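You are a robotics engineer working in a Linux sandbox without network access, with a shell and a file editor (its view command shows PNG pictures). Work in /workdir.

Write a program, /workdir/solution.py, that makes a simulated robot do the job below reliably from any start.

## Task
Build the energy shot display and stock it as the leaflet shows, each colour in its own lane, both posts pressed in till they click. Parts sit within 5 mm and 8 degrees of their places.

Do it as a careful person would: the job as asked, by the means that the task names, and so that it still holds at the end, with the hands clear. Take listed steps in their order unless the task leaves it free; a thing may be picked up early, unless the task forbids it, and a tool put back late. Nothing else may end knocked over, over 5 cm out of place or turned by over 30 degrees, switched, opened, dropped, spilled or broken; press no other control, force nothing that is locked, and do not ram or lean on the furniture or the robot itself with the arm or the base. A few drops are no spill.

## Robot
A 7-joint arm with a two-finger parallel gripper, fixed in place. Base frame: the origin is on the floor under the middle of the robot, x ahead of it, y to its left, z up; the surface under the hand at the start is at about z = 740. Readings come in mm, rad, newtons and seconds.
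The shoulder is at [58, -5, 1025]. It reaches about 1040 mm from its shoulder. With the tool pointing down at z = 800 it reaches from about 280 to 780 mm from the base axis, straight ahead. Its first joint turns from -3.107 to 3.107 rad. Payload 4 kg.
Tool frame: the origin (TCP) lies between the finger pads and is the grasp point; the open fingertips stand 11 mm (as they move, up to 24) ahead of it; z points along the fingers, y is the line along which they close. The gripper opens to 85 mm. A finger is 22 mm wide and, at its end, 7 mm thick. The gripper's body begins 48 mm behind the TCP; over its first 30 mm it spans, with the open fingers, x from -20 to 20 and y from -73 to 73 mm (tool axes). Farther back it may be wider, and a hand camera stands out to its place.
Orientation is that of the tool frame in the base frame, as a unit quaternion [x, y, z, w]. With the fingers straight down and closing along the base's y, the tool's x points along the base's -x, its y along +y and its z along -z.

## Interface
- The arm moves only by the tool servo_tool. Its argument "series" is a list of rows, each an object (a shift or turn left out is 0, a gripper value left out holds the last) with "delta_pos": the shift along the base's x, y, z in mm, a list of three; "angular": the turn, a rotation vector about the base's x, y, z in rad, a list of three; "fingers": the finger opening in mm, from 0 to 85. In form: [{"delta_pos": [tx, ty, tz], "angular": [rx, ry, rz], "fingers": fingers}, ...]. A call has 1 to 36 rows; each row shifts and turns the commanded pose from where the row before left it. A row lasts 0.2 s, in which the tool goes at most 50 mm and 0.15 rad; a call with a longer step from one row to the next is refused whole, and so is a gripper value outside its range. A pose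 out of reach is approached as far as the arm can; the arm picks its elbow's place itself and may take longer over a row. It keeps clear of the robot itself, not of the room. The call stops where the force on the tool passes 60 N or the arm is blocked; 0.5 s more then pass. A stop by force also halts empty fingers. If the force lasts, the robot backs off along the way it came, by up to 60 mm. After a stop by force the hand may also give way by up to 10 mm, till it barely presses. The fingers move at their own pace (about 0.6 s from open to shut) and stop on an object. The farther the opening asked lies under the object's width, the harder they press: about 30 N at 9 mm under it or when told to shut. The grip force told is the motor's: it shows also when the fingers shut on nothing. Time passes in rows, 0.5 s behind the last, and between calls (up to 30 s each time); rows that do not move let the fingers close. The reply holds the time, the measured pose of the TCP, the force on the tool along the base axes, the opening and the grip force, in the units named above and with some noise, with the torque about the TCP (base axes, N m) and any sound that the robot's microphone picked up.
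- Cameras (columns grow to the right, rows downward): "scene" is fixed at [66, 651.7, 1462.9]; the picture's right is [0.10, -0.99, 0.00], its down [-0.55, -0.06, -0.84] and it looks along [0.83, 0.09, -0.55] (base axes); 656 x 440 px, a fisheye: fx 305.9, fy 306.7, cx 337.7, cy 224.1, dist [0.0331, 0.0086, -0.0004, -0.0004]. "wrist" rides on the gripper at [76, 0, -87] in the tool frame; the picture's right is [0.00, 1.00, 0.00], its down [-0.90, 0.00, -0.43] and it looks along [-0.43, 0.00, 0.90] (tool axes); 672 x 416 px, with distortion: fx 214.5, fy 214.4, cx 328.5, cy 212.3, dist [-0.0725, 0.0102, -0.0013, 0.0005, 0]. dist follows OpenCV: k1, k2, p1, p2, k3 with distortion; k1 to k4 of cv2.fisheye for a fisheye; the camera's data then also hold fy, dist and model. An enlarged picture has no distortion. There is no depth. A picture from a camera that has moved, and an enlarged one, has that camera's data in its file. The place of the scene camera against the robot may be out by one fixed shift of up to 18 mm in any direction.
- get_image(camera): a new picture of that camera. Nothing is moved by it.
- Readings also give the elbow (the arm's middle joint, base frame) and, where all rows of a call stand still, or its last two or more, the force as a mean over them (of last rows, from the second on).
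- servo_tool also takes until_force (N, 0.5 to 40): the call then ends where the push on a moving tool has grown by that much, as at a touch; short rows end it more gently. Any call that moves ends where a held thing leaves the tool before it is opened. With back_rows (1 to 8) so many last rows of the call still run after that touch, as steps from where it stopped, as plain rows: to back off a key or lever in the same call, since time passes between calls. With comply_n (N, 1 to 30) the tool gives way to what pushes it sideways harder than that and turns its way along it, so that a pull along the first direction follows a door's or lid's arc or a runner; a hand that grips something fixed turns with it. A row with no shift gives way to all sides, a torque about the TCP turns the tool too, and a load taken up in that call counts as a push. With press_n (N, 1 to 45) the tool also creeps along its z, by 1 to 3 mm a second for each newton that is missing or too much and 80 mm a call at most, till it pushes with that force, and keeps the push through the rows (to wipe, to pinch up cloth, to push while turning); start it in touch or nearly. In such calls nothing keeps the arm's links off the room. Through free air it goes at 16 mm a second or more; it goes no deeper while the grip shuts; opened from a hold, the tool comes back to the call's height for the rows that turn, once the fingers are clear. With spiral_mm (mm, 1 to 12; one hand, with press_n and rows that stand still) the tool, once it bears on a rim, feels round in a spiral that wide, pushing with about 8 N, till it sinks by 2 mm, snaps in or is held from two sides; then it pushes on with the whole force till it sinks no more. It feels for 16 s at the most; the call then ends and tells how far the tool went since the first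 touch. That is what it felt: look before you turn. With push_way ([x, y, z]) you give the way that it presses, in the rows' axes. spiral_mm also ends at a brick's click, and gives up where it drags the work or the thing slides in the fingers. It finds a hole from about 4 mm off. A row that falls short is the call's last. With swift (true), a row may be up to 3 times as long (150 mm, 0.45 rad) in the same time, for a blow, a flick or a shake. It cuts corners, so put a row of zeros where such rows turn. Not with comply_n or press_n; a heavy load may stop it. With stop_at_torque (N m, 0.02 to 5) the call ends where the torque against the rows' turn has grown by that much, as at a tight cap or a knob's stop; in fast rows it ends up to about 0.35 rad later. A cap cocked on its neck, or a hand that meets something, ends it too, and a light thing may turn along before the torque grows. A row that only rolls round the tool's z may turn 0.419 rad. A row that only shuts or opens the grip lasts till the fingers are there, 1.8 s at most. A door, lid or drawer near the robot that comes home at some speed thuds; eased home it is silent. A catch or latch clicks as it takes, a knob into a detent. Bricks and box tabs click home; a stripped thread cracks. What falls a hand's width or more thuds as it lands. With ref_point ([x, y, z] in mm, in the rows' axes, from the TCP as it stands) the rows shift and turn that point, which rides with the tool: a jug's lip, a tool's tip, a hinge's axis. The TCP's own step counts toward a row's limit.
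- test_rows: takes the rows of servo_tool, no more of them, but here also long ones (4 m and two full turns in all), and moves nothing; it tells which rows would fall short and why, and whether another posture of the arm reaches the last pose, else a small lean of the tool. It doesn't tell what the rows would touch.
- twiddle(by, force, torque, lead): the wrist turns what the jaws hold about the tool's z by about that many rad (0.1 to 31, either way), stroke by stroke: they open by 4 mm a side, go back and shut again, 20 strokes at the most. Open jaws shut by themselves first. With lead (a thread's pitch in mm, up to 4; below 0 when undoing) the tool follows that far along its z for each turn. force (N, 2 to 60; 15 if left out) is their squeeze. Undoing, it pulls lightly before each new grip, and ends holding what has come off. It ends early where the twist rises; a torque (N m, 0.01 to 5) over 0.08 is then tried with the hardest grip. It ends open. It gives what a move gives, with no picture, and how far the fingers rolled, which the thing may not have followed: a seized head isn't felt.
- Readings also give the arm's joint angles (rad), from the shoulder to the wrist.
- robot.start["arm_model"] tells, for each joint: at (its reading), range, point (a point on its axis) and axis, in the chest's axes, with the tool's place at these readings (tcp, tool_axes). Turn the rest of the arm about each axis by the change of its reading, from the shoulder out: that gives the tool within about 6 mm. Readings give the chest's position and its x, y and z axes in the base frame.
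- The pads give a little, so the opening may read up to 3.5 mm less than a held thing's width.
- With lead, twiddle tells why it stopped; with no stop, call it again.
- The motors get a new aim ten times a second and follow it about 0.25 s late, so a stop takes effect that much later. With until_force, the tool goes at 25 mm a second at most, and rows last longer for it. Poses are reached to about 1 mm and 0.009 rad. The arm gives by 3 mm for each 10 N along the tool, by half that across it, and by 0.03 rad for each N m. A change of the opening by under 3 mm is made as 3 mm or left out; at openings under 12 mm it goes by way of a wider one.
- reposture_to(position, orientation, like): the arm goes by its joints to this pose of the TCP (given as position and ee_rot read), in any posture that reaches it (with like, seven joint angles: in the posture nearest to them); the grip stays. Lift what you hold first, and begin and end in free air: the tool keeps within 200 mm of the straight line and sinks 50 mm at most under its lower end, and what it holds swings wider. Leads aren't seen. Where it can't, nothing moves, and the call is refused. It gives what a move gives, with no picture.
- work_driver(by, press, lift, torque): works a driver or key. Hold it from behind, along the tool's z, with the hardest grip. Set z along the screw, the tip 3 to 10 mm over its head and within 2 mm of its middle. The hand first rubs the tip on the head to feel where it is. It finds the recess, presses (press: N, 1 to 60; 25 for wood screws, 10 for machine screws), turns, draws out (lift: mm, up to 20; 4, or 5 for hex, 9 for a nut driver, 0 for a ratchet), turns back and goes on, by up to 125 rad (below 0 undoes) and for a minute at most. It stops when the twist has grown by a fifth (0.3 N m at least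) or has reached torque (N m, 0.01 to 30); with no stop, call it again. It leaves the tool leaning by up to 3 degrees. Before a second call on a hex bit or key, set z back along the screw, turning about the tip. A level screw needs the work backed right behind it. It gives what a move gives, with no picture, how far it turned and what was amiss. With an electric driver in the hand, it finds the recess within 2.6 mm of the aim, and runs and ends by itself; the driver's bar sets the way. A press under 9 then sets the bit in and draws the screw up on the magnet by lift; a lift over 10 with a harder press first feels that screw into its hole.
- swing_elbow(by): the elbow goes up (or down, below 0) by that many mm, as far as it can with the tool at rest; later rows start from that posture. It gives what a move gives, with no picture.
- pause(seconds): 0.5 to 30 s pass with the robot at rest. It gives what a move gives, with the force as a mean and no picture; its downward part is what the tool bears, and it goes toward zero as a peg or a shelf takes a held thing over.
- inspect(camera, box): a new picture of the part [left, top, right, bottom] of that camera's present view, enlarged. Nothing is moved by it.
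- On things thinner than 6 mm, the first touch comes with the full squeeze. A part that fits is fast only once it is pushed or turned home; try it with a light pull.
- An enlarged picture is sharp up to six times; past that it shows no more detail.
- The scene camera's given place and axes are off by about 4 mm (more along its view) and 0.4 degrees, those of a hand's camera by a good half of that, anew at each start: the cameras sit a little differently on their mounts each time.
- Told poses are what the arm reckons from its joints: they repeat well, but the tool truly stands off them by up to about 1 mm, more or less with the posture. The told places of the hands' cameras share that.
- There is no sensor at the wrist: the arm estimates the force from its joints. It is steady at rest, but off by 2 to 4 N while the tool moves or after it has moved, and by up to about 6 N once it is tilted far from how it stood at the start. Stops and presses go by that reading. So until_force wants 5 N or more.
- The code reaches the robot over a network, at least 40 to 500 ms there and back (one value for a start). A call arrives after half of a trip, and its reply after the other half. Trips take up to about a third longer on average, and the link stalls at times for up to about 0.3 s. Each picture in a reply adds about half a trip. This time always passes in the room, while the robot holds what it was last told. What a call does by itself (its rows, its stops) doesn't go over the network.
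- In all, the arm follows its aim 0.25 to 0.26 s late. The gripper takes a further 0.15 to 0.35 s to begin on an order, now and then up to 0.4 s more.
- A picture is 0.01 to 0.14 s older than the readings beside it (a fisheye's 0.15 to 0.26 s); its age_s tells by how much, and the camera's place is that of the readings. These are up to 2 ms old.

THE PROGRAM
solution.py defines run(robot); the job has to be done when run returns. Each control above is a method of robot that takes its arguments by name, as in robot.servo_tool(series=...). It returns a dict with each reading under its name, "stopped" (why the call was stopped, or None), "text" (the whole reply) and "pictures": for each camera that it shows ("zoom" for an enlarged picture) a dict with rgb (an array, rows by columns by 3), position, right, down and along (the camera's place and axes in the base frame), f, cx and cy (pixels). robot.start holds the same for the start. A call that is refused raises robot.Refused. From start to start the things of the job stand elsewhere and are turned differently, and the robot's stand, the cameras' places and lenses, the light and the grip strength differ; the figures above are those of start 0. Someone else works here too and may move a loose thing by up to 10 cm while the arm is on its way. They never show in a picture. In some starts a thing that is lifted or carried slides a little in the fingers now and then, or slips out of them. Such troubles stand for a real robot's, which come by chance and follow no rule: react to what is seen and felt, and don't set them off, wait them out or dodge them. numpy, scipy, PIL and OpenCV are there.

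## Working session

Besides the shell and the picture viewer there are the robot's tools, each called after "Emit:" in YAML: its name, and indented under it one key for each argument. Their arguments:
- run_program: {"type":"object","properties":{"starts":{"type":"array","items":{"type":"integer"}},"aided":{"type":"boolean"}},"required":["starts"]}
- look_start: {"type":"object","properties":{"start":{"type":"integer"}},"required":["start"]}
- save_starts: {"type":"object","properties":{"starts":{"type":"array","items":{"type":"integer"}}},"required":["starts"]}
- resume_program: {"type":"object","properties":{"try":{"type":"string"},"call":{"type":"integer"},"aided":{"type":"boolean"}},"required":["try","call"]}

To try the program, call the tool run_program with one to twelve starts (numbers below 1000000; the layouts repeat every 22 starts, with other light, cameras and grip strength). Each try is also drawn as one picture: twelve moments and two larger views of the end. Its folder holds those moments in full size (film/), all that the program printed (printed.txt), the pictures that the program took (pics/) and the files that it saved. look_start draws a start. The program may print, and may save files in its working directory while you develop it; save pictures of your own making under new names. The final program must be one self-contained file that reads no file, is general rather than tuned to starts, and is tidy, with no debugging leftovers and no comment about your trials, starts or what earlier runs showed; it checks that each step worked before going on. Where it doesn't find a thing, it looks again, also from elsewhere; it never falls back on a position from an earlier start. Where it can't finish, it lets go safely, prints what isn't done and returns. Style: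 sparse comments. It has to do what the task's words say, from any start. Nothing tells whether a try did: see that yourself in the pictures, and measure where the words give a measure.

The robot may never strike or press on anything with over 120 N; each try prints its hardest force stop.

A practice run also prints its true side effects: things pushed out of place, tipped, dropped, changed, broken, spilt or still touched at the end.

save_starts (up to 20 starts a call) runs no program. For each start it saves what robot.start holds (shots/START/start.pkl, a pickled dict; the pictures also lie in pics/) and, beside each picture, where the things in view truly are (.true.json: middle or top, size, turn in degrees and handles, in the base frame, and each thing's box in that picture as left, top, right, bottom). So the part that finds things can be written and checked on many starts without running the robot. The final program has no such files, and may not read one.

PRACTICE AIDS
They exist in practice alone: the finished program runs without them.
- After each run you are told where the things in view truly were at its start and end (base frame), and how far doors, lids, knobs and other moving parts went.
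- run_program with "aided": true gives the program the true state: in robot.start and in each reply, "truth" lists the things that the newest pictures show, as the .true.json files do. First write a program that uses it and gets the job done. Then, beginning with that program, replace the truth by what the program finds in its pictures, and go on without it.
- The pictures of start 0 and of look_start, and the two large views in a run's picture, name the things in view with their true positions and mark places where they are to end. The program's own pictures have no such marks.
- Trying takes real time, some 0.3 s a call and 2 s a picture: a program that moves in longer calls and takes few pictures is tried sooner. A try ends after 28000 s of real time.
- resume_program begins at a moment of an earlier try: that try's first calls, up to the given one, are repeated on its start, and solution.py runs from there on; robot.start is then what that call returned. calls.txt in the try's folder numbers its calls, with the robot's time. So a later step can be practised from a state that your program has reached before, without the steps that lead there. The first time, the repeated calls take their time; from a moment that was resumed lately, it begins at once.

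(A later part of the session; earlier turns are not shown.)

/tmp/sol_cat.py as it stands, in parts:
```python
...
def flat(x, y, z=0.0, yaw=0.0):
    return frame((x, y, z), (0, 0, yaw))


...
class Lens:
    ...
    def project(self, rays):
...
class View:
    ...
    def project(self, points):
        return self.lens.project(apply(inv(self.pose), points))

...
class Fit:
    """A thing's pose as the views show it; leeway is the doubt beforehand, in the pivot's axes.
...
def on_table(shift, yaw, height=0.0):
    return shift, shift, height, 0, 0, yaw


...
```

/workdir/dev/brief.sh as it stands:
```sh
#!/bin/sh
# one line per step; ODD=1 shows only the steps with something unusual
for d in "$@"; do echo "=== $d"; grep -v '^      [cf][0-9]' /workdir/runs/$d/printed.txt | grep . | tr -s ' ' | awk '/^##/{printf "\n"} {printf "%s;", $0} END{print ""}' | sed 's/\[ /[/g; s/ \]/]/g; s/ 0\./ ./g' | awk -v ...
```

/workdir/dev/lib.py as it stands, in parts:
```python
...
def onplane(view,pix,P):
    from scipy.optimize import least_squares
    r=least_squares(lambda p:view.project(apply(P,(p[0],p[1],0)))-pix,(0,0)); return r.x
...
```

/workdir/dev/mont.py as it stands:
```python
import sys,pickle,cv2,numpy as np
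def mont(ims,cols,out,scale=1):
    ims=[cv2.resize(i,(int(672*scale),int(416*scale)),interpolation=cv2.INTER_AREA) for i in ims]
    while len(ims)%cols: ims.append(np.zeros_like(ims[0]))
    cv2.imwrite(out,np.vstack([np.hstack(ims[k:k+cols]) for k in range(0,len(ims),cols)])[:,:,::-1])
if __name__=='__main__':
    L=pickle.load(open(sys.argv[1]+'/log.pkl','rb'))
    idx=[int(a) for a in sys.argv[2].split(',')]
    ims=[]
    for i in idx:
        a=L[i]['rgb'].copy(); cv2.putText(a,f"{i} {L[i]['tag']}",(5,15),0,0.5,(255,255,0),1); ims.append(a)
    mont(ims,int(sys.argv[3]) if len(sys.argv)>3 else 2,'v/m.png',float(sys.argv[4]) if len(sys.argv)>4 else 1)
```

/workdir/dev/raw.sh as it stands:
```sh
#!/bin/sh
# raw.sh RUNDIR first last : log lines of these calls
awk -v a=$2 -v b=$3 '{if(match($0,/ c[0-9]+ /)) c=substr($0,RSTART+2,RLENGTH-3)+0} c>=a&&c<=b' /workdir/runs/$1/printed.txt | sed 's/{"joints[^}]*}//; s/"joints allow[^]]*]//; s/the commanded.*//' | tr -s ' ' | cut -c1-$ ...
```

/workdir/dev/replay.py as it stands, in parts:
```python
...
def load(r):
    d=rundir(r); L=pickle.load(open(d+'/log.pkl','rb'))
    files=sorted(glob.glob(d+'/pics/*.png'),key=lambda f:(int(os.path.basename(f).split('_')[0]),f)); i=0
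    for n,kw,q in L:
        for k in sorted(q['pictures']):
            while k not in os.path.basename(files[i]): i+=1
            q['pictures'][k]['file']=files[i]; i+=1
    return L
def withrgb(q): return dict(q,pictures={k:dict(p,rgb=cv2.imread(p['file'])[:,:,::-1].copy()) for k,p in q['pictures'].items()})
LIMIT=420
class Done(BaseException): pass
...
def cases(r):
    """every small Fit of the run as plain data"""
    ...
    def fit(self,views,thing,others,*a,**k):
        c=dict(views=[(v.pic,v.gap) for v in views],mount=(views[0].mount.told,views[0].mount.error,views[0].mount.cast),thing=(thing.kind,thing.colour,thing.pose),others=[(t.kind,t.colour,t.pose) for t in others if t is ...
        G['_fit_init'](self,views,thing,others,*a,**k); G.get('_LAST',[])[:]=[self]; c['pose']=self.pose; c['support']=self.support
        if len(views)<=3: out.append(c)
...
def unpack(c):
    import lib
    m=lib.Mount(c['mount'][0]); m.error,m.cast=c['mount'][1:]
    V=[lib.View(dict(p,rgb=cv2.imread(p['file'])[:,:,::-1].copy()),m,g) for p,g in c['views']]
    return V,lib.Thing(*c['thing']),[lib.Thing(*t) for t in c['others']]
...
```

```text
truly, at the end (base frame, mm): display foot middle [513.0, 131.0, 761.0], turned 172.0 degrees; lane divider middle [395.0, 152.0, 781.0], turned 82.0 degrees; lane divider middle [474.0, 141.0, 781.0], turned 82.0 degrees; lane divider middle [553.0, 130.0, 781.0], turned 82.0 degrees; lane divider middle [633.0, 119.0, 781.0], turned 82.0 degrees; yellow panel middle [503.0, 54.0, 794.0], turned -8.0 degrees; header sign middle [502.0, 44.0, 913.0], turned 172.0 degrees; orange price tag middle [605.0, 210.0, 778.0], turned -8.0 degrees; orange shot bottle middle [593.0, 124.0, 800.0], turned -112.0 degrees; orange shot bottle middle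 [599.0, 170.0, 800.0], turned 61.0 degrees; orange shot bottle middle [587.0, 79.0, 800.0], turned 14.0 degrees; green price tag middle [525.0, 221.0, 778.0], turned -8.0 degrees; green shot bottle middle [508.0, 90.0, 800.0], turned 162.0 degrees; green shot bottle middle [514.0, 136.0, 800.0], turned 148.0 degrees; green shot bottle middle [520.0, 180.0, 800.0], turned -20.0 degrees; purple price tag middle [446.0, 231.0, 778.0], turned -8.0 degrees
                                                                                                                                                                                                                                                                                                                                                                                                                                                                                                                                                                                                                                                                                                                                                                                                                                                                                                                                                                                                                                                                                                                                                                                                                                                                                                                                                                                                                                                                                                                                                                                                                                                                                                                                                                                                                                                                                                                                                                                                                       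                                                                                                                                                                                                                                                                                                                                                                                                                                                                                                                                                                           .

start 58: the program ran to its end; ended at 831 s after 372 calls; force stops 0; side effects: none; picture: runs/026_start58/film.png
truly, at the start (base frame, mm): display foot middle [386.0, 433.0, 747.0], turned 30.0 degrees; lane divider middle [51.0, 696.0, 766.0], turned 59.0 degrees; lane divider middle [94.0, 670.0, 766.0], turned 59.0 degrees; lane divider middle [137.0, 644.0, 766.0], turned 59.0 degrees; lane divider middle [179.0, 618.0, 766.0], turned 59.0 degrees; yellow panel middle [175.0, 755.0, 779.0], turned -31.0 degrees; header sign middle [177.0, 297.0, 758.0], turned -40.0 degrees; orange price tag middle [40.0, 533.0, 763.0], turned -31.0 degrees; orange shot bottle middle [652.0, 416.0, 780.0], turned -172.0 degrees; orange shot bottle middle [615.0, 37.0, 780.0], turned -18.0 degrees; orange shot bottle middle [710.0, 71.0, 780.0], turned 135.0 degrees; green price tag middle [133.0, 517.0, 763.0], turned -31.0 degrees; green shot bottle middle [572.0, 300.0, 780.0], turned -1.0 degrees; green shot bottle middle [706.0, 364.0, 780.0], turned 23.0 degrees; green shot bottle middle [353.0, 192.0, 780.0], turned 95.0 degrees; purple price tag middle [-17.0, 609.0, 763.0], turned -31.0 degrees
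truly, at the end (base frame, mm): display foot middle [386.0, 433.0, 747.0], turned 30.0 degrees; lane divider middle [492.0, 490.0, 767.0], turned 120.0 degrees; lane divider middle [422.0, 449.0, 767.0], turned 120.0 degrees; lane divider middle [353.0, 410.0, 767.0], turned 120.0 degrees; lane divider middle [283.0, 370.0, 767.0], turned 120.0 degrees; yellow panel middle [346.0, 501.0, 781.0], turned -150.0 degrees; header sign middle [341.0, 509.0, 900.0], turned -150.0 degrees; orange price tag middle [362.0, 315.0, 764.0], turned -150.0 degrees; orange shot bottle middle [341.0, 349.0, 786.0], turned -82.0 degrees; orange shot bottle middle [319.0, 389.0, 786.0], turned 13.0 degrees; orange shot bottle middle [295.0, 429.0, 786.0], turned 150.0 degrees; green price tag middle [430.0, 355.0, 764.0], turned -150.0 degrees; green shot bottle middle [365.0, 469.0, 786.0], turned 59.0 degrees; green shot bottle middle [411.0, 390.0, 786.0], turned 143.0 degrees; green shot bottle middle [387.0, 430.0, 786.0], turned 95.0 degrees; purple price tag middle [500.0, 395.0, 764.0], turned -150.0 degrees
                                                                                                                                                                                                                                                                                                                                                                                                                                                                                                                                                                                                                                                                                                                                                                                                                                                                                                                                                                                                                                                                                                                                                                                                                                                                                                                                 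                                                                                                                                                                                                                                                                                                                                                                                                                                                                                                                                                                                                                                                                                                                                                                                                                                                                                                                                                                                                                                                                                                                                                                                                                                                                 .

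start 59: the program ran to its end; ended at 1236 s after 518 calls; force stops 0; side effects: none; picture: runs/026_start59/film.png
truly, at the start (base frame, mm): display foot middle [504.0, 26.0, 750.0], turned -2.0 degrees; lane divider middle [466.0, 386.0, 769.0], turned 1.0 degrees; lane divider middle [468.0, 336.0, 769.0], turned 1.0 degrees; lane divider middle [469.0, 286.0, 769.0], turned 1.0 degrees; lane divider middle [470.0, 236.0, 769.0], turned 1.0 degrees; yellow panel middle [583.0, 313.0, 782.0], turned -89.0 degrees; header sign middle [319.0, -24.0, 761.0], turned -88.0 degrees; orange price tag middle [323.0, 308.0, 766.0], turned -89.0 degrees; orange shot bottle middle [353.0, -454.0, 783.0], turned 111.0 degrees; orange shot bottle middle [435.0, -146.0, 783.0], turned 158.0 degrees; orange shot bottle middle [581.0, -217.0, 783.0], turned -84.0 degrees; green price tag middle [360.0, 220.0, 766.0], turned -89.0 degrees; green shot bottle middle [302.0, -369.0, 783.0], turned -65.0 degrees; green shot bottle middle [408.0, -335.0, 783.0], turned -120.0 degrees; green shot bottle middle [743.0, -370.0, 783.0], turned -92.0 degrees; purple price tag middle [356.0, 396.0, 766.0], turned -89.0 degrees
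truly, at the end (base frame, mm): display foot middle [504.0, 26.0, 750.0], turned -2.0 degrees; lane divider middle [624.0, 18.0, 770.0], turned 88.0 degrees; lane divider middle [544.0, 21.0, 770.0], turned 88.0 degrees; lane divider middle [464.0, 23.0, 770.0], turned 88.0 degrees; lane divider middle [384.0, 25.0, 770.0], turned 88.0 degrees; yellow panel middle [507.0, 103.0, 783.0], turned 178.0 degrees; header sign middle [507.0, 114.0, 903.0], turned -2.0 degrees; orange price tag middle [421.0, -62.0, 767.0], turned 178.0 degrees; orange shot bottle middle [425.0, 70.0, 789.0], turned -161.0 degrees; orange shot bottle middle [424.0, 25.0, 789.0], turned 170.0 degrees; orange shot bottle middle [423.0, -21.0, 789.0], turned -113.0 degrees; green price tag middle [501.0, -65.0, 767.0], turned 178.0 degrees; green shot bottle middle [504.0, 21.0, 789.0], turned -6.0 degrees; green shot bottle middle [505.0, 67.0, 789.0], turned -137.0 degrees; green shot bottle middle [503.0, -24.0, 789.0], turned -4.0 degrees; purple price tag middle [581.0, -67.0, 767.0], turned 178.0 degrees
                                                                                                                                                                                                                                                                                                                                                                                                                                                                                                                                                                                                                                                                                                                                                                                                                                                                                                                                                                                                                                                                                                                                                                                                                                                                                                                                                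                                                                                                                                                                                                                                                                                                                                                                                                                                                                                                                                                                                                                                                                                                                                                                                                                                                                                                                                                                                                                                                                                                                                                                                                                                                  .

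start 60: the program ran to its end; ended at 1108 s after 502 calls; force stops 0; side effects: none; picture: runs/026_start60/film.png
truly, at the start (base frame, mm): display foot middle [440.0, 533.0, 746.0], turned 40.0 degrees; lane divider middle [46.0, 777.0, 765.0], turned 48.0 degrees; lane divider middle [83.0, 744.0, 765.0], turned 48.0 degrees; lane divider middle [121.0, 711.0, 765.0], turned 48.0 degrees; lane divider middle [158.0, 677.0, 765.0], turned 48.0 degrees; yellow panel middle [178.0, 813.0, 778.0], turned -42.0 degrees; header sign middle [202.0, 372.0, 757.0], turned -58.0 degrees; orange price tag middle [6.0, 619.0, 762.0], turned -42.0 degrees; orange shot bottle middle [462.0, 139.0, 779.0], turned 172.0 degrees; orange shot bottle middle [369.0, 276.0, 779.0], turned 57.0 degrees; orange shot bottle middle [602.0, 43.0, 779.0], turned 3.0 degrees; green price tag middle [95.0, 587.0, 762.0], turned -42.0 degrees; green shot bottle middle [751.0, 445.0, 779.0], turned 8.0 degrees; green shot bottle middle [442.0, 266.0, 779.0], turned -62.0 degrees; green shot bottle middle [543.0, 417.0, 779.0], turned 162.0 degrees; purple price tag middle [-37.0, 703.0, 762.0], turned -42.0 degrees
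truly, at the end (base frame, mm): display foot middle [415.0, 497.0, 746.0], turned 40.0 degrees; lane divider middle [510.0, 572.0, 766.0], turned 130.0 degrees; lane divider middle [449.0, 520.0, 766.0], turned 130.0 degrees; lane divider middle [388.0, 468.0, 766.0], turned 130.0 degrees; lane divider middle [326.0, 417.0, 766.0], turned 130.0 degrees; yellow panel middle [366.0, 557.0, 779.0], turned -140.0 degrees; header sign middle [359.0, 565.0, 898.0], turned -140.0 degrees; orange price tag middle [413.0, 377.0, 763.0], turned -140.0 degrees; orange shot bottle middle [328.0, 477.0, 785.0], turned -120.0 degrees; orange shot bottle middle [357.0, 443.0, 785.0], turned 67.0 degrees; orange shot bottle middle [386.0, 408.0, 785.0], turned 43.0 degrees; green price tag middle [474.0, 429.0, 763.0], turned -140.0 degrees; green shot bottle middle [448.0, 460.0, 785.0], turned 93.0 degrees; green shot bottle middle [418.0, 495.0, 785.0], turned -52.0 degrees; green shot bottle middle [389.0, 530.0, 785.0], turned 97.0 degrees; purple price tag middle [535.0, 480.0, 763.0], turned -140.0 degrees
                                                                                                                                                                                                                                                                                                                                                                                                                                                                                                                                                                                                                                                                                                                                                                                                                                                                                                                                                                                                                                                                                                                                                                                                                                                                                                                                 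                                                                                                                                                                                                                                                                                                                                                                                                                                                                                                                                                                                                                                                                                                                                                                                                                                                                                                                                                                                                                                                                                                                                                                                                                                                                 .

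start 61: the program ran to its end; ended at 844 s after 375 calls; force stops 0; side effects: none; picture: runs/026_start61/film.png
truly, at the start (base frame, mm): display foot middle [412.0, 510.0, 763.0], turned 34.0 degrees; lane divider middle [53.0, 727.0, 782.0], turned 44.0 degrees; lane divider middle [88.0, 691.0, 782.0], turned 44.0 degrees; lane divider middle [123.0, 655.0, 782.0], turned 44.0 degrees; lane divider middle [157.0, 619.0, 782.0], turned 44.0 degrees; yellow panel middle [188.0, 753.0, 795.0], turned -46.0 degrees; header sign middle [225.0, 348.0, 774.0], turned -21.0 degrees; orange price tag middle [1.0, 573.0, 779.0], turned -46.0 degrees; orange shot bottle middle [486.0, 134.0, 796.0], turned -100.0 degrees; orange shot bottle middle [555.0, 63.0, 796.0], turned -134.0 degrees; orange shot bottle middle [471.0, 275.0, 796.0], turned -116.0 degrees; green price tag middle [87.0, 534.0, 779.0], turned -46.0 degrees; green shot bottle middle [669.0, 484.0, 796.0], turned 98.0 degrees; green shot bottle middle [543.0, 308.0, 796.0], turned -86.0 degrees; green shot bottle middle [684.0, 375.0, 796.0], turned 4.0 degrees; purple price tag middle [-35.0, 661.0, 779.0], turned -46.0 degrees
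truly, at the end (base frame, mm): display foot middle [412.0, 510.0, 763.0], turned 34.0 degrees; lane divider middle [514.0, 574.0, 783.0], turned 124.0 degrees; lane divider middle [448.0, 529.0, 783.0], turned 124.0 degrees; lane divider middle [381.0, 485.0, 783.0], turned 124.0 degrees; lane divider middle [315.0, 440.0, 783.0], turned 124.0 degrees; yellow panel middle [368.0, 575.0, 796.0], turned -146.0 degrees; header sign middle [362.0, 582.0, 915.0], turned -146.0 degrees; orange price tag middle [397.0, 391.0, 780.0], turned -146.0 degrees; orange shot bottle middle [349.0, 462.0, 802.0], turned -66.0 degrees; orange shot bottle middle [374.0, 424.0, 802.0], turned -85.0 degrees; orange shot bottle middle [323.0, 500.0, 802.0], turned -67.0 degrees; green price tag middle [463.0, 435.0, 780.0], turned -146.0 degrees; green shot bottle middle [440.0, 469.0, 802.0], turned 148.0 degrees; green shot bottle middle [414.0, 507.0, 802.0], turned -81.0 degrees; green shot bottle middle [388.0, 545.0, 802.0], turned 69.0 degrees; purple price tag middle [529.0, 481.0, 780.0], turned -146.0 degrees
                                                                                                                                                                                                                                                                                                                                                                                                                                                                                                                                                                                                                                                                                                                                                                                                                                                                                                                                                                                                                                                                                                                                                                                                                                                                                                                               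                                                                                                                                                                                                                                                                                                                                                                                                                                                                                                                                                                                                                                                                                                                                                                                                                                                                                                                                                                                                                                                                                                                                                                                                                                                                   .

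start 62: the program ran to its end; ended at 959 s after 426 calls; force stops 0; side effects: none; picture: runs/026_start62/film.png
truly, at the start (base frame, mm): display foot middle [518.0, -60.0, 757.0], turned -94.0 degrees; lane divider middle [520.0, 326.0, 776.0], turned 1.0 degrees; lane divider middle [520.0, 276.0, 776.0], turned 1.0 degrees; lane divider middle [521.0, 226.0, 776.0], turned 1.0 degrees; lane divider middle [522.0, 176.0, 776.0], turned 1.0 degrees; yellow panel middle [636.0, 253.0, 789.0], turned -89.0 degrees; header sign middle [309.0, -61.0, 768.0], turned -95.0 degrees; orange price tag middle [376.0, 249.0, 773.0], turned -89.0 degrees; orange shot bottle middle [517.0, -612.0, 790.0], turned 44.0 degrees; orange shot bottle middle [372.0, -268.0, 790.0], turned 167.0 degrees; orange shot bottle middle [764.0, -91.0, 790.0], turned -30.0 degrees; green price tag middle [412.0, 162.0, 773.0], turned -89.0 degrees; green shot bottle middle [281.0, -439.0, 790.0], turned -159.0 degrees; green shot bottle middle [372.0, -89.0, 790.0], turned 0.0 degrees; green shot bottle middle [659.0, -409.0, 790.0], turned 57.0 degrees; purple price tag middle [410.0, 338.0, 773.0], turned -89.0 degrees
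truly, at the end (base frame, mm): display foot middle [518.0, -60.0, 757.0], turned -94.0 degrees; lane divider middle [507.0, -180.0, 777.0], turned -3.0 degrees; lane divider middle [512.0, -100.0, 777.0], turned -4.0 degrees; lane divider middle [517.0, -21.0, 777.0], turned -4.0 degrees; lane divider middle [522.0, 59.0, 777.0], turned -4.0 degrees; yellow panel middle [597.0, -65.0, 790.0], turned 86.0 degrees; header sign middle [605.0, -66.0, 909.0], turned -93.0 degrees; orange price tag middle [434.0, 25.0, 774.0], turned 86.0 degrees; orange shot bottle middle [474.0, 23.0, 796.0], turned 121.0 degrees; orange shot bottle middle [520.0, 20.0, 796.0], turned -62.0 degrees; orange shot bottle middle [565.0, 17.0, 796.0], turned -18.0 degrees; green price tag middle [429.0, -54.0, 774.0], turned 86.0 degrees; green shot bottle middle [560.0, -63.0, 796.0], turned -132.0 degrees; green shot bottle middle [514.0, -60.0, 796.0], turned -78.0 degrees; green shot bottle middle [469.0, -57.0, 796.0], turned 144.0 degrees; purple price tag middle [423.0, -134.0, 774.0], turned 87.0 degrees
                                                                                                                                                                                                                                                                                                                                                                                                                                                                                                                                                                                                                                                                                                                                                                                                                                                                                                                                                                                                                                                                                                                                                                                                                                                                                                                                           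                                                                                                                                                                                                                                                                                                                                                                                                                                                                                                                                                                                                                                                                                                                                                                                                                                                                                                                                                                                                                                                                                                                                                                                                                                                       .

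start 63: the program ran to its end; ended at 1161 s after 479 calls; force stops 0; side effects: none; picture: runs/026_start63/film.png
truly, at the start (base frame, mm): display foot middle [283.0, 489.0, 760.0], turned -139.0 degrees; lane divider middle [79.0, 765.0, 779.0], turned 33.0 degrees; lane divider middle [107.0, 723.0, 779.0], turned 33.0 degrees; lane divider middle [134.0, 682.0, 779.0], turned 33.0 degrees; lane divider middle [161.0, 640.0, 779.0], turned 33.0 degrees; yellow panel middle [216.0, 765.0, 792.0], turned -57.0 degrees; header sign middle [123.0, 363.0, 771.0], turned -50.0 degrees; orange price tag middle [-1.0, 623.0, 776.0], turned -57.0 degrees; orange shot bottle middle [580.0, 306.0, 793.0], turned -89.0 degrees; orange shot bottle middle [518.0, 548.0, 793.0], turned -97.0 degrees; orange shot bottle middle [523.0, 52.0, 793.0], turned -131.0 degrees; green price tag middle [76.0, 569.0, 776.0], turned -57.0 degrees; green shot bottle middle [487.0, 327.0, 793.0], turned -140.0 degrees; green shot bottle middle [424.0, 209.0, 793.0], turned 116.0 degrees; green shot bottle middle [321.0, 130.0, 793.0], turned -67.0 degrees; purple price tag middle [-20.0, 716.0, 776.0], turned -57.0 degrees
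truly, at the end (base frame, mm): display foot middle [283.0, 489.0, 760.0], turned -139.0 degrees; lane divider middle [190.0, 413.0, 780.0], turned 131.0 degrees; lane divider middle [250.0, 466.0, 780.0], turned 131.0 degrees; lane divider middle [311.0, 518.0, 780.0], turned 131.0 degrees; lane divider middle [371.0, 571.0, 780.0], turned 131.0 degrees; yellow panel middle [334.0, 431.0, 793.0], turned 41.0 degrees; header sign middle [341.0, 423.0, 913.0], turned -139.0 degrees; orange price tag middle [285.0, 610.0, 777.0], turned 41.0 degrees; orange shot bottle middle [370.0, 509.0, 799.0], turned -31.0 degrees; orange shot bottle middle [310.0, 579.0, 799.0], turned -161.0 degrees; orange shot bottle middle [341.0, 545.0, 799.0], turned -90.0 degrees; green price tag middle [224.0, 557.0, 777.0], turned 41.0 degrees; green shot bottle middle [251.0, 527.0, 799.0], turned -102.0 degrees; green shot bottle middle [311.0, 457.0, 799.0], turned 142.0 degrees; green shot bottle middle [280.0, 492.0, 799.0], turned -56.0 degrees; purple price tag middle [164.0, 505.0, 777.0], turned -139.0 degrees
                                                                                                                                                                                                                                                                                                                                                                                                                                                                                                                                                                                                                                                                                                                                                                                                                                                                                                                                                                                                                                                                                                                                                                                                                                                                                                                                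                                                                                                                                                                                                                                                                                                                                                                                                                                                                                                                                                                                                                                                                                                                                                                                                                                                                                                                                                                                                                                                                                                                                                                                                                                                                  .
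```

```bash
cd /workdir; ODD=1 W=900 dev/brief.sh $(cd runs; ls -d 026_*)
```

```text
=== 026_start55
## c351 red header; he .99; touch 1.1; he .99; down [-0.5 .3 -15.6];The display is built and stocked.;cpu 71 clock 877.6; .;
=== 026_start56
 ra .86; REVIEW c40 wood rack; ra .78 d4.7; at [147. 613. 755.] [0. . 1.];
## c249 green bottle; bo .77 d1.3; fo .92; bo .48; down [0.7 . -21.7];
## c371 red header; he .99; touch 1.1; he .99; down [0.3 -0.5 -16.];The display is built and stocked.;cpu 77 clock 896.1; .;
=== 026_start57
## c354 red header; he .99; REVIEW c364 black foot; fo .86; at [513. 131. 760.] [0. . 1.]; touch .7; he .98; down [-0.5 .5 -15.9];The display is built and stocked.;cpu 75 clock 946.3; .;
=== 026_start58
## c325 grey post; st .58; po .71; fo .67; po .49; down [1.2 -0.9 -19.5]; press True; REVIEW c342 black foot; fo .93; at [385. 433. 748.] [0. . 1.];
## c352 red header; he .99 d1.5; touch .9; he .99; down [0.1 -0.1 -15.9];The display is built and stocked.;cpu 74 clock 830.9; .;
=== 026_start59
## c325 grey post; st .69; po .76; REVIEW c336 black foot; fo .97; at [504. 26. 750.] [0. . 1.]; fo .47; po .11; down [0.5 -1. -2.4]; REVIEW c355 black foot; fo .98; at [504. 26. 750.] [0. . 1.]; touch 3.0; fo .46; po .08 d1.4; down [0. .5 .]; REVIEW c378 black foot; fo .98; at [504. 26. 750.] [0. . 1.]; touch .2; fo .48; po .09 d2.8;grey post: it has shifted in the fingers; looking again; SETDOWN c395 [0. . 1. 736.5]; po .44 d2.2; REVIEW c401 grey post; po .30; FALLEN0 grey post .60/0.81 .54/0.73 .48/0.65; at [386. -213. 744.] [0. 1. .]; PLAN 5 8 0; po .80; SETDOWN c426 [0. -1. . 744.5];grey post: it slipped out of the fingers; looking again; REVIEW c427 grey post; he .90; po .33 d1.9; FALLEN1 grey post .57/0.74 .48/0.61 .47/0.67; at [384. -213. 744.] [-0. 1.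 .]; PLAN 5 8 0; po .69; SETDOWN c452 [0. -1. . 744.5]; po .36 d1.2; PLAN 8 0; po .68 d3.0; SETDOWN c465 [0. . 1. 736.5]; po .88; 
## c498 red header; he .94; touch -1.1; he .99; down [0.2 .4 -15.9];The display is built and stocked.;cpu 138 clock 1236.2; .;
=== 026_start60
 fo .94; REVIEW c40 black foot; fo .93 d1.3; at [416. 498. 746.] [0. . 1.]; ra .93; REVIEW c56 wood rack; ra .72 d4.6; at [95. 702. 742.] [0. . 1.];
## c65 yellow panel; ra .81; pa .39; touch -0.1; fo .97; pa .95; down [-0.3 .2 -22.];
## c281 purple bottle; bo .76;purple bottle: it slipped out of the fingers; looking again; REVIEW c290 purple bottle; st .86; bo .11 d3.2; FALLEN0 purple bottle .85/0.94 .83/0.94 .80/0.95; at [492. 278. 749.] [-0. 1. -0.]; PLAN 5 1; bo .92; SETDOWN c315 [0. . 1. 731.7]; bo .82; bo .84 d5.7; fo .78; bo .63; down [0.1 .1 -21.7];
## c367 purple tag; ra .98; ta .96;purple tag: it slipped out of the fingers; looking again; REVIEW c376 purple tag; fo .97; he .90; ta .12 d3.8; FALLEN1 purple tag .89/0.88 .88/0.88 .83/0.87; at [209. 512. 734.] [-0. 1. -0.]; PLAN 5 6 1; ta 1.00; SETDOWN c401 [0. -1. . 734.2]; ta .95 d1.3; PLAN 6 1; ta 1.00; SETDOWN c414 [0. . 1. 731.7]; ta .75 d5.0; ta 1.00 d1.2; fo .77; ta .87; down [0.2 .1 -21.7];
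## c482 red header; he .97; touch 1.0; he .98; down [-0.7 -0. -15.4];The display is built and stocked.;cpu 132 clock 1108.0; .;
=== 026_start61
## c325 grey post; st .83; po .77; fo .57; po .34; down [0.5 .1 -20.2]; press True; REVIEW c344 black foot; fo .95; at [412. 509. 763.] [0. . 1.];
## c354 red header; he .99; touch .7; he .99; down [0. .2 -16.1];The display is built and stocked.;cpu 74 clock 843.8; .;
=== 026_start62
## c108 white divider; ra .90; di 1.00; touch -4.3; fo .83; di .91; down [0.3 -0.3 -17.3]; touch -4.2; fo .86; di .91; down [0.7 -0.3 -22.2];
## c200 green bottle; bo .78; fo .77; bo .40; down [0.8 -0.1 -18.8]; touch -3.3; fo .86; bo .68; down [0.2 -0. -22.3];
## c242 orange bottle; bo .91;orange bottle: it slipped out of the fingers; looking again; REVIEW c251 orange bottle; st .78; bo .11 d1.7; at [526. -512. 789.] [0. . 1.]; bo .79; fo .86; bo .68; down [0.6 .1 -22.];
## c350 grey post; st .87; po .76; fo .67; po .55; down [0.5 . -18.7]; touch -2.0; fo .63; po .55; down [0.8 -0.9 -20.8]; press True;
## c406 red header; he .94; touch 1.0; he .98; down [-0.1 -0.1 -15.7];The display is built and stocked.;cpu 77 clock 959.1; .;
=== 026_start63
## c174 orange bottle; bo .84; fo .88; bo .48; down [0.1 -0.3 -18.]; touch -3.9; fo .89; bo .74; down [-0.6 .5 -22.3];
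## c261 purple bottle; bo .71;purple bottle: it slipped out of the fingers; looking again; REVIEW c270 purple bottle; fo .88; bo .11 d1.6; FALLEN0 purple bottle .81/0.84 .79/0.83 .75/0.84; at [392. 329. 764.] [-0. 1. -0.]; PLAN 4 7 1; bo .78; SETDOWN c295 [0. -1. . 763.9]; bo .82 d5.7; PLAN 7 1; bo .82 d2.7; SETDOWN c309 [0. . 1. 746.9]; bo .80 d2.4; bo .74 d4.7; fo .89; bo .73; down [0.2 -0.6 -21.9];
## c423 red header; he .95; REVIEW c433 black foot; fo .88; at [283. 489. 761.] [0. . 1.]; touch -16.1; he .16 d2.6; down [1.8 -6.8 -11.1]; REVIEW c458 black foot; fo .87; at [283. 489. 761.] [0. . 1.]; touch -4.8; he .94 d1.6; down [0.6 .5 -16.1];The display is built and stocked.;cpu 150 clock 1161.3; .;
```

```bash
cd /workdir && W=170 dev/raw.sh 026_start59 324 356 | grep -v "servo 1 "; W=2000 dev/brief.sh 026_start59 | grep c325 | cut -c880-; W=170 dev/raw.sh 026_start57 362 363;  W=170 dev/raw.sh 026_start63 425 460 | grep -v "servo 1 "; cd dev; python3 replay.py 026:59 c328,c335,c348,c371 2 0.8
```

```text
 c324 769s servo 4 [388.9, 117.4, 863.6] F [0.4, 0.4, -2.3] g 29.7 0.1 
## c325 grey post

 c325 770s servo 5 [389.3, 117.5, 917.6] F [0.3, 0.2, -1.9] g 29.7 0.1 
 c326 772s servo 4 {'until_force': 15} [389.3, 117.3, 928.9] F [0.7, 1.5, -1.0] g 29.7 0.1 
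 c327 777s servo 20 [563.5, -438.5, 938.6] F [1.4, 1.7, -2.2] g 35.7 0.1 
 f111 c328 wood stand n 386 sup 0.69 [ 0.86 -0.55 0. ] [ 0. 0. -0.33] sd [0.26 0.31 0. ]
 st 0.69
 f112 c328 grey post n 266 sup 0.76 [ 0.06 -0.07 0. ] [ 0. 0. -0.] sd [0.25 0.26 0. ]
 po 0.76
 c329 778s servo 3 [565.1, -439.6, 925.4] F [0.5, 1.4, -1.7] g 35.7 0.1 
 c330 783s servo 18 {'until_force': 10} [565.0, -439.6, 847.6] F [0.5, 1.3, -1.8] g 35.7 0.0 
 c331 785s servo 3 [565.0, -439.7, 847.9] F [0.5, 1.3, -1.6] g 16.1 27.4 
 c332 786s servo 5 [564.7, -439.4, 877.7] F [0.5, 1.2, -4.3] g 15.7 27.4 
 c333 788s servo 3 [564.9, -439.3, 894.4] F [-0.5, 1.0, -3.4] g 15.7 27.8 
 c334 794s servo 25 [625.1, 110.3, 958.4] F [1.8, 2.1, -3.2] g 15.7 27.2 
 f113 c335 black foot n 182 sup 0.45 [0.05 0.51 0. ] [0. 0. 0.01] sd [0.74 0.83 0. ]
 REVIEW c336 black foot
 c337 800s servo 22 [497.2, 8.2, 969.1] F [0.2, 1.5, -3.1] g 15.7 27.5 
 c340 806s servo 21 [524.4, 27.2, 968.7] F [-0.3, 1.3, -3.2] g 15.7 27.7 
 c343 812s servo 21 [495.4, 43.6, 968.6] F [-1.2, 0.6, -2.8] g 15.7 27.8 
 f114 c344 black foot n 646 sup 0.97 [-0.46 -0.34 0. ] [0. 0. 0.01] sd [0.2 0.18 0. ]
 fo 0.97
 at [504. 26. 750.] [0. 0. 1.]
 c346 818s servo 19 [625.2, 110.2, 958.2] F [0.0, 1.6, -2.8] g 15.7 28.0 
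 c347 822s servo 15 {'until_force': 12} [625.3, 109.9, 895.6] F [0.0, 1.2, -2.9] g 15.7 27.5 
 f115 c348 black foot n 160 sup 0.47 [-0.12 0.11 0. ] [0. 0. 0.01] sd [0.53 0.27 0. ]
 fo 0.47
 f116 c348 grey post n 146 sup 0.11 [ 0.55 -0.12 0. ] [ 0. -0.64 0. ] sd [0.89 0.25 0. ]
 po 0.11
 c349 827s servo 30 {'until_force': 8} [625.0, 109.6, 868.6] F [-0.5, 1.0, -2.0] g 15.7 27.5 stopped in row 18: FORCE 
 c350 828s servo 16 {'until_force': 8} [624.7, 108.7, 868.5] F [-0.7, 0.8, -2.2] g 15.7 28.1 stopped in row 4: FORCE 
 down [ 0.5 -1. -2.4]
 c351 830s servo 5 [624.3, 109.7, 899.2] F [0.3, 1.6, -2.9] g 15.7 27.3 
 c352 832s servo 5 [624.3, 109.5, 956.7] F [-0.1, 1.5, -1.9] g 15.7 28.1 
 c353 833s servo 3 [624.3, 110.8, 957.7] F [0.1, 1.4, -2.2] g 15.7 27.7 
 f117 c354 black foot n 178 sup 0.57 [0.52 1.17 0. ] [0. 0. 0.04] sd [0.59 0.68 0. ]
 REVIEW c355 black foot
 c356 839s servo 19 [493.7, 44.0, 968.6] F [0.3, 1.1, -3.5] g 15.7 28.0 
. 1. 736.5]; po .88; po .86; fo .63; po .51; down [0.3 .3 -20.8]; press True; REVIEW c488 black foot; fo .99; at [504. 25. 750.] [0. . 1.];
 c362 896s servo 18 [536.6, 38.6, 977.5] F [0.5, 0.1, -2.2] g 22.0 32.1 
 f118 c363 black foot n 77 sup 0.85 [3.1 0.25 0. ] [ 0. 0. -0.36] sd [0.66 1.01 0. ]
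 f157 c425 red header n 275 sup 0.95 [ 0.86 -0.61 0. ] [ 0. 0. -0.19] sd [0.22 0.21 0. ]
 he 0.95
 c426 1051s servo 3 [99.8, 389.0, 829.7] F [0.6, -0.1, 1.5] g 42.4 0.1 
 c427 1054s servo 11 {'until_force': 10} [100.0, 389.6, 785.1] F [0.9, -0.2, 1.5] g 42.4 0.0 
 c428 1056s servo 3 [100.1, 389.8, 785.3] F [1.0, -0.1, 1.7] g 22.0 30.2 
 c429 1058s servo 5 [100.4, 389.3, 815.4] F [0.7, 0.6, -2.8] g 22.0 29.9 
 c430 1059s servo 3 [100.2, 389.6, 836.1] F [1.2, -1.5, -1.2] g 22.0 29.5 
 c431 1064s servo 17 [367.8, 445.3, 978.1] F [-0.2, -0.4, -1.2] g 22.4 30.0 
 f158 c432 black foot n 71 sup 0.85 [2.22 2.24 0. ] [ 0. 0. -0.19] sd [0.76 0.91 0. ]
 REVIEW c433 black foot
 c434 1069s servo 17 [295.8, 474.0, 957.0] F [1.4, -0.4, -1.0] g 22.0 29.9 
 c437 1076s servo 21 [291.6, 507.9, 984.2] F [1.2, -1.1, -0.9] g 22.0 29.8 
 c440 1082s servo 21 [262.8, 488.4, 983.8] F [0.6, -0.4, -1.8] g 22.0 30.2 
 f159 c441 black foot n 512 sup 0.88 [-0.08 0.15 0. ] [0. 0. 0.01] sd [0.25 0.25 0. ]
 fo 0.88
 at [283. 489. 761.] [0. 0. 1.]
 c443 1089s servo 24 [369.9, 442.7, 978.3] F [2.4, -5.6, -1.8] g 22.8 30.7 
 c444 1091s servo 3 {'until_force': 15} [368.5, 445.7, 978.1] F [4.3, -8.3, -1.6] g 23.7 32.7 
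 c445 1092s servo 4 {'until_force': 12} [369.0, 446.7, 969.7] F [5.2, -5.0, 2.1] g 23.9 32.4 

 c446 1094s servo 3 [376.0, 453.6, 970.0] F [2.6, -7.1, -1.0] g 23.9 33.0 
 c447 1097s servo 24 {'until_force': 15} [378.0, 452.6, 959.6] F [2.6, -1.7, 0.0] g 23.7 32.4 stopped in row 13: FORCE 
 c448 1098s servo 2 [377.4, 451.6, 966.3] F [4.4, -5.6, -3.4] g 23.7 32.3 
 c449 1100s servo 5 [370.7, 445.6, 973.7] F [8.3, -2.7, -2.8] g 23.7 32.4 
 touch -16.1
 f160 c450 red header n 126 sup 0.16 [-2.58 0.02 0. ] [0. 0.16 0. ] sd [0.48 0.29 0. ]
 he 0.16 d2.6
 c451 1104s servo 22 {'until_force': 8} [369.2, 444.0, 958.9] F [3.3, -2.4, 0.2] g 23.2 32.5 stopped in row 11: FORCE 
 c452 1106s servo 14 {'until_force': 8} [371.9, 444.2, 948.2] F [2.1, -1.8, 1.8] g 22.8 31.9 stopped in row 10: FORCE 
 c453 1108s servo 10 {'until_force': 8} [371.7, 443.9, 948.3] F [1.7, -1.3, 1.2] g 22.4 31.1 stopped in row 5: FORCE 
 down [ 1.8 -6.8 -11.1]
 c454 1110s servo 4 [371.6, 444.8, 972.8] F [0.7, 0.4, -2.3] g 22.4 30.0 
 c455 1111s servo 3 [371.2, 444.3, 989.7] F [0.1, -1.2, -3.0] g 22.0 29.8 
 c456 1113s servo 5 [366.8, 446.1, 993.8] F [1.4, -0.4, -1.1] g 22.0 29.9 
 f161 c457 black foot n 76 sup 0.88 [2.17 2.21 0. ] [ 0. 0. -0.29] sd [0.69 0.92 0. ]
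 REVIEW c458 black foot
 c459 1119s servo 17 [296.3, 474.6, 957.3] F [1.7, 0.0, -1.6] g 22.0 29.4 
```

View /workdir/v/m.png

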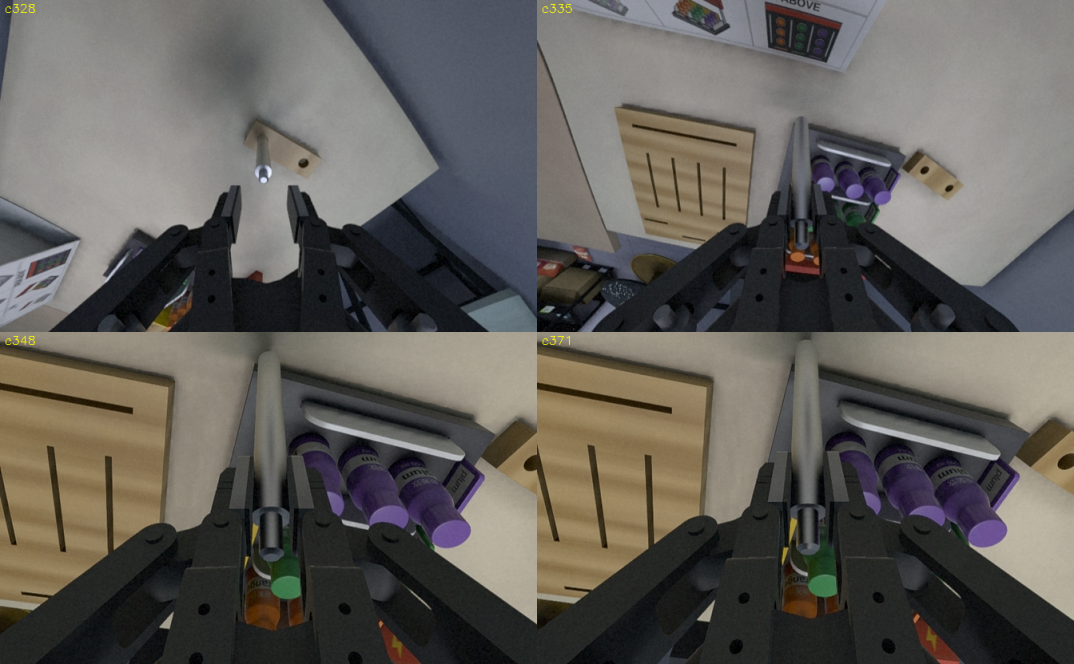

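```bash
cd /workdir/dev && sed -i 's/^LIMIT=420/LIMIT=700/' replay.py && sed -i "s/held=type(thing.holder).__name__=='Arm',call=R.i)/held=type(thing.holder).__name__=='Arm',call=R.i,load=[i for i,t in enumerate([t for t in others if t is not thing]) if type(t.holder).__name__=='Arm'])/" replay.py && cat > t_cases.py <<'E'
import os; os.environ['OMP_NUM_THREADS']=os.environ['OPENBLAS_NUM_THREADS']='1'
import sys,replay,multiprocessing as mp,cv2
cv2.setNumThreads(1)
def one(r): return len(replay.cases(r))
print(mp.Pool(2).map(one,sys.argv[1:],1))
E
time python3 t_cases.py 026:59 026:63 026:62 026:61
```

```text
[194, 164, 134, 120]
real	3m50.461s
user	6m19.534s
sys	0m2.572s
```

```bash
cd /workdir/dev && sed -i "s/'\*\*\*'\*(F/'***'*int(F/" t_swing.py && time python3 t_swing.py 026:59 026:63 026:62 026:61 > /tmp/o.txt; grep -c . /tmp/o.txt; grep '\*\*\*\|fine' /tmp/o.txt; echo; grep -v '\*\*\*\|fine' /tmp/o.txt | awk '{split($7,a,"("); if (a[1]<0.5) print}'
```

```text
43
35 fine
59 c335 app po n146 narrow 0.10(0 0 0.2°) best 0.62(0 0 14.2°) 0.55(1 8 9.6°) ***
59 c348 aim po n147 narrow 0.19(1 0 1.0°) best 0.48(0 19 12.2°) 0.27(-1 16 -12.9°) ***
59 c354 app po n144 narrow 0.14(0 0 0.3°) best 0.59(0 2 14.8°) 0.56(0 -1 8.8°) ***
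59 c371 aim po n135 narrow 0.04(-0 -0 -0.2°) best 0.30(1 24 12.1°) 0.22(1 21 8.9°) ***
59 c377 app po n138 narrow 0.31(0 -0 0.3°) best 0.65(0 0 13.8°) 0.57(0 -1 9.9°) ***
59 c397 set po n136 narrow 0.17(1 -0 0.4°) best 0.87(-0 0 13.2°) 0.65(2 23 11.7°) ***
34 fine
63 c47 aim pa n243 narrow 0.70(-0 -0 -0.3°) best 0.92(1 -1 -2.1°) 0.91(-0 -1 -0.7°) ***
63 c432 app he n103 narrow 0.28(-0 0 -0.3°) best 0.74(-2 15 -1.7°) 0.72(-2 17 -1.4°) ***
63 c457 app he n128 narrow 0.29(1 1 -0.1°) best 0.79(-3 9 4.5°) 0.78(0 0 -5.2°) ***
37 fine
36 fine

59 c394 aim po n136 narrow 0.19(0 -0 0.1°) best 0.23(1 21 5.9°) 0.11(-0 17 -6.1°) 
63 c450 aim he n132 narrow 0.19(-2 0 -0.8°) best 0.21(-5 7 13.6°) 0.18(-0 10 -0.4°) 
61 c335 app po n129 narrow 0.27(0 0 0.4°) best 0.33(-0 7 -0.8°) 0.26(-1 14 8.5°) 
61 c337 aim po n157 narrow 0.46(0 1 0.0°) best 0.50(-1 8 1.0°) 0.45(-0 11 -2.2°) 
real	0m17.467s
user	0m24.577s
sys	0m0.228s
```

```bash
cd /workdir/dev && cat > t_x.py <<'E'
from lib import *
import replay
for c in replay.cases('026:59'):
    if c['call']==335:
        V,foot,O=replay.unpack(c)
        st=[t for t in O if t.kind=='stand'][0]; print(st.middle,V[0].project(st.middle), onplane(V[0],np.array([(932-537)/.8,175/.8]),flat(500,0,760)))
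E
python3 t_x.py; ls ../runs/026_start59/film; python3 -c "
import cv2,glob,numpy as np
f=sorted(glob.glob('/workdir/runs/026_start59/film/*.png'))
a=[cv2.imread(f[i]) for i in (0,-1)]; print(a[0].shape)
cv2.imwrite('/workdir/v/m.png',np.hstack([cv2.resize(x,(640,int(640*x.shape[0]/x.shape[1]))) for x in a]))"
```

```text
[ 525.5  -447.48  748.99] [583.42 280.25] [ 111.79 -157.49]
00_0s.png
01_41s.png
02_106s.png
03_138s.png
04_200s.png
05_283s.png
06_404s.png
07_567s.png
08_778s.png
09_914s.png
10_1076s.png
11_1236s.png
(400, 640, 3)
```

View /workdir/v/m.png

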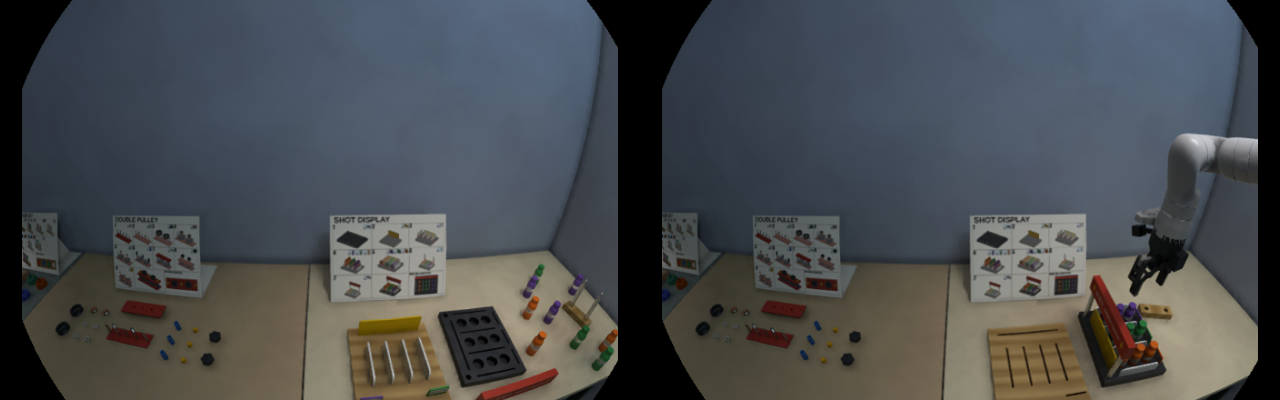

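```bash
cd /workdir/dev; cat > t_x.py <<'E'
from lib import *
import replay
for d in sorted(glob.glob('/workdir/runs/0*/cases.pkl')):
    r=d.split('/')[-2].replace('_start',':')
    if int(r[:3])<19: continue
    C=replay.cases(r); S=[c for c in C if c['thing'][0]=='stand' and len(c['views'])==1]
    if not S: continue
    out=[]
    for c in C:
        if c['call']>S[-1]['call'] and c['thing'][0]=='foot' and len(c['views'])==3:
            V,foot,O=replay.unpack(c); st=[t for t in O if t.kind=='stand'][0]
            f=Fit(V,st,O+[foot],on_table(6,0.06),(10,6,4,3)); out=(f.count,round(f.support,2),f.change[:2]); break
    print(r,out,'between',(S[-1]['pose']-S[0]['pose'])[:2,3])
L=replay.load('026:59')
for i in range(329,335):
    q=L[i][2]; P=Rotation.from_quat(q['ee_rot']).as_matrix(); print(i,np.degrees(P[:2,2]),q['force'],q['moment'],q.get('heard'))
E
python3 t_x.py; python3 - <<'E'
import sys; sys.path.insert(0,'/workdir/dev')
import replay,cv2,numpy as np
L=replay.load('026:59'); ims=[]
for i in (311,328):
    while not L[i][2]['pictures']: i+=1
    im=cv2.imread(list(L[i][2]['pictures'].values())[0]['file']); ims.append(cv2.resize(im[110:260,235:425],None,fx=3,fy=3,interpolation=cv2.INTER_CUBIC))
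cv2.imwrite('/workdir/v/m.png',np.hstack(ims))
E
```

```text
019:44 (131, 0.99, array([-0.94, -0.33])) between [ 0.74 -0.27]
019:45 (87, 0.85, array([ 0.61, -0.49])) between [0.47 0.64]
019:47 (131, 0.99, array([-1.67, -0.83])) between [0.58 0.78]
019:48 (131, 0.91, array([-0.47, -0.87])) between [0.51 0.7 ]
024:46 (131, 0.57, array([-0.62,  0.46])) between [0.96 0.52]
024:49 (131, 0.85, array([ 0.26, -1.19])) between [ 0.99 -0.52]
024:50 (131, 0.85, array([-0.81, -1.32])) between [0.47 0.35]
024:51 (131, 0.97, array([0.86, 0.82])) between [0.66 0.32]
024:52 (131, 0.92, array([-1.21, -0.71])) between [0.44 0.63]
024:53 (131, 0.96, array([-0.25, -0.22])) between [0.5  0.89]
024:54 (131, 0.88, array([-0.66,  0.32])) between [0.46 0.33]
024:55 (131, 0.87, array([-0.94,  0.68])) between [0.55 0.47]
026:59 (131, 0.06, array([-2.04,  1.3 ])) between [ 0.86 -0.55]
026:61 (99, 0.85, array([ 0.4 , -0.46])) between [-0.36  0.04]
026:62 (197, 0.98, array([ 0.03, -0.37])) between [ 0.48 -0.29]
026:63 (91, 0.8, array([-1.06, -1.12])) between [0.42 0.43]
329 [-0.16  0.2 ] [0.5, 1.4, -1.7] [-0.16, 0.13, -0.13] None
330 [-0.16  0.2 ] [0.5, 1.3, -1.8] [-0.08, 0.04, -0.2] None
331 [-0.16  0.2 ] [0.5, 1.3, -1.6] [-0.08, 0.05, -0.2] None
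332 [-0.16  0.2 ] [0.5, 1.2, -4.3] [-0.05, 0.11, -0.18] None
333 [-0.16  0.2 ] [-0.5, 1.0, -3.4] [0.05, -0.25, -0.13] None
334 [0.1  0.13] [1.8, 2.1, -3.2] [-0.17, 0.25, -0.06] None
```

View /workdir/v/m.png

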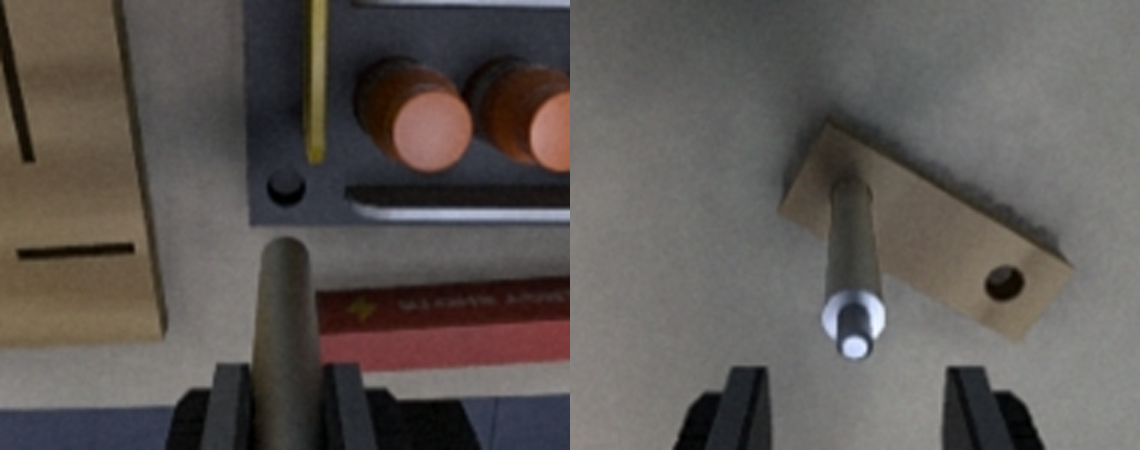

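```bash
cd /workdir && W=170 dev/raw.sh 026_start59 420 427 | grep -v "servo 1 ";  W=170 dev/raw.sh 026_start59 447 456 | grep -v "servo 1 "; grep "^ *f1[45][0-9] c4[12]" runs/026_start59/printed.txt | tail -4
```

```text
 c420 999s servo 23 [386.8, -214.1, 816.7] F [-0.2, 1.3, -2.2] g 30.4 0.2 
 f153 c421 grey post n 346 sup 0.80 [0.21 0.31 0. ] [ 0. 0. -0.1] sd [0.23 0.21 0. ]
 po 0.80
 c422 1001s servo 3 [386.5, -212.9, 805.0] F [1.1, 0.6, -2.6] g 30.4 0.1 
 c423 1004s servo 11 {'until_force': 10} [386.5, -213.1, 761.8] F [0.4, 2.3, -2.0] g 30.1 0.0 
 c424 1006s servo 3 [386.5, -213.2, 762.0] F [0.5, 2.3, -2.0] g 15.7 23.7 
 c425 1008s servo 5 [386.5, -213.1, 791.9] F [0.3, 1.1, -3.0] g 15.7 24.3 
 SETDOWN c426 [ 0. -1. 0. 744.5]
 c426 1009s servo 4 [387.0, -213.2, 833.2] F [1.0, 1.9, -2.8] g 6.3 0.0 stopped in row 4: the held thing left the tool 
grey post: it slipped out of the fingers; looking again
 REVIEW c427 grey post
 c427 1011s servo 7 [386.8, -213.2, 947.3] F [-0.3, 0.1, -2.0] g 6.3 0.1 
 f182 c447 grey post n 346 sup 0.69 [0.28 0.39 0. ] [ 0. 0. -0.19] sd [0.25 0.21 0. ]
 po 0.69
 c448 1083s servo 3 [385.4, -212.3, 804.5] F [0.2, -0.3, -2.8] g 30.1 0.1 
 c449 1086s servo 11 {'until_force': 10} [385.9, -212.5, 761.4] F [0.3, 3.1, -1.9] g 30.1 0.0 
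 c450 1088s servo 3 [385.8, -212.5, 761.3] F [0.3, 2.8, -1.9] g 15.7 24.0 
 c451 1089s servo 5 [385.7, -212.6, 791.6] F [0.0, 1.2, -2.6] g 15.7 23.9 
 SETDOWN c452 [ 0. -1. 0. 744.5]
 c452 1091s servo 4 [385.6, -212.6, 833.8] F [1.0, 1.7, -4.3] g 15.7 24.5 
 c453 1095s servo 15 [664.9, -294.2, 793.5] F [-0.4, -0.1, -2.9] g 15.7 24.2 
 f183 c454 grey post n 187 sup 0.36 [0.28 0.15 1.17] [-1.5 -4.42 0. ] sd [0.59 0.26 1.84]
 po 0.36 d1.2
 c455 1100s servo 23 {'until_force': 6} [665.1, -294.2, 761.9] F [0.1, 0.4, -2.1] g 15.7 24.4 stopped in row 20: FORCE 
 c456 1102s servo 3 [665.1, -294.3, 762.0] F [0.2, 0.3, -2.5] g 30.4 0.1 
      f151 c418 grey post n 1057 sup 0.61 [-0.36  0.06  0.  ] [0.   0.   0.11] sd [0.05 0.06 0.  ]
      f152 c418 grey post n 1061 sup 0.34 [ 1.72 -0.67  0.  ] [ 0.    0.   -0.57] sd [0.07 0.07 0.  ]
      f153 c421 grey post n 346 sup 0.80 [0.21 0.31 0.  ] [ 0.   0.  -0.1] sd [0.23 0.21 0.  ]
```

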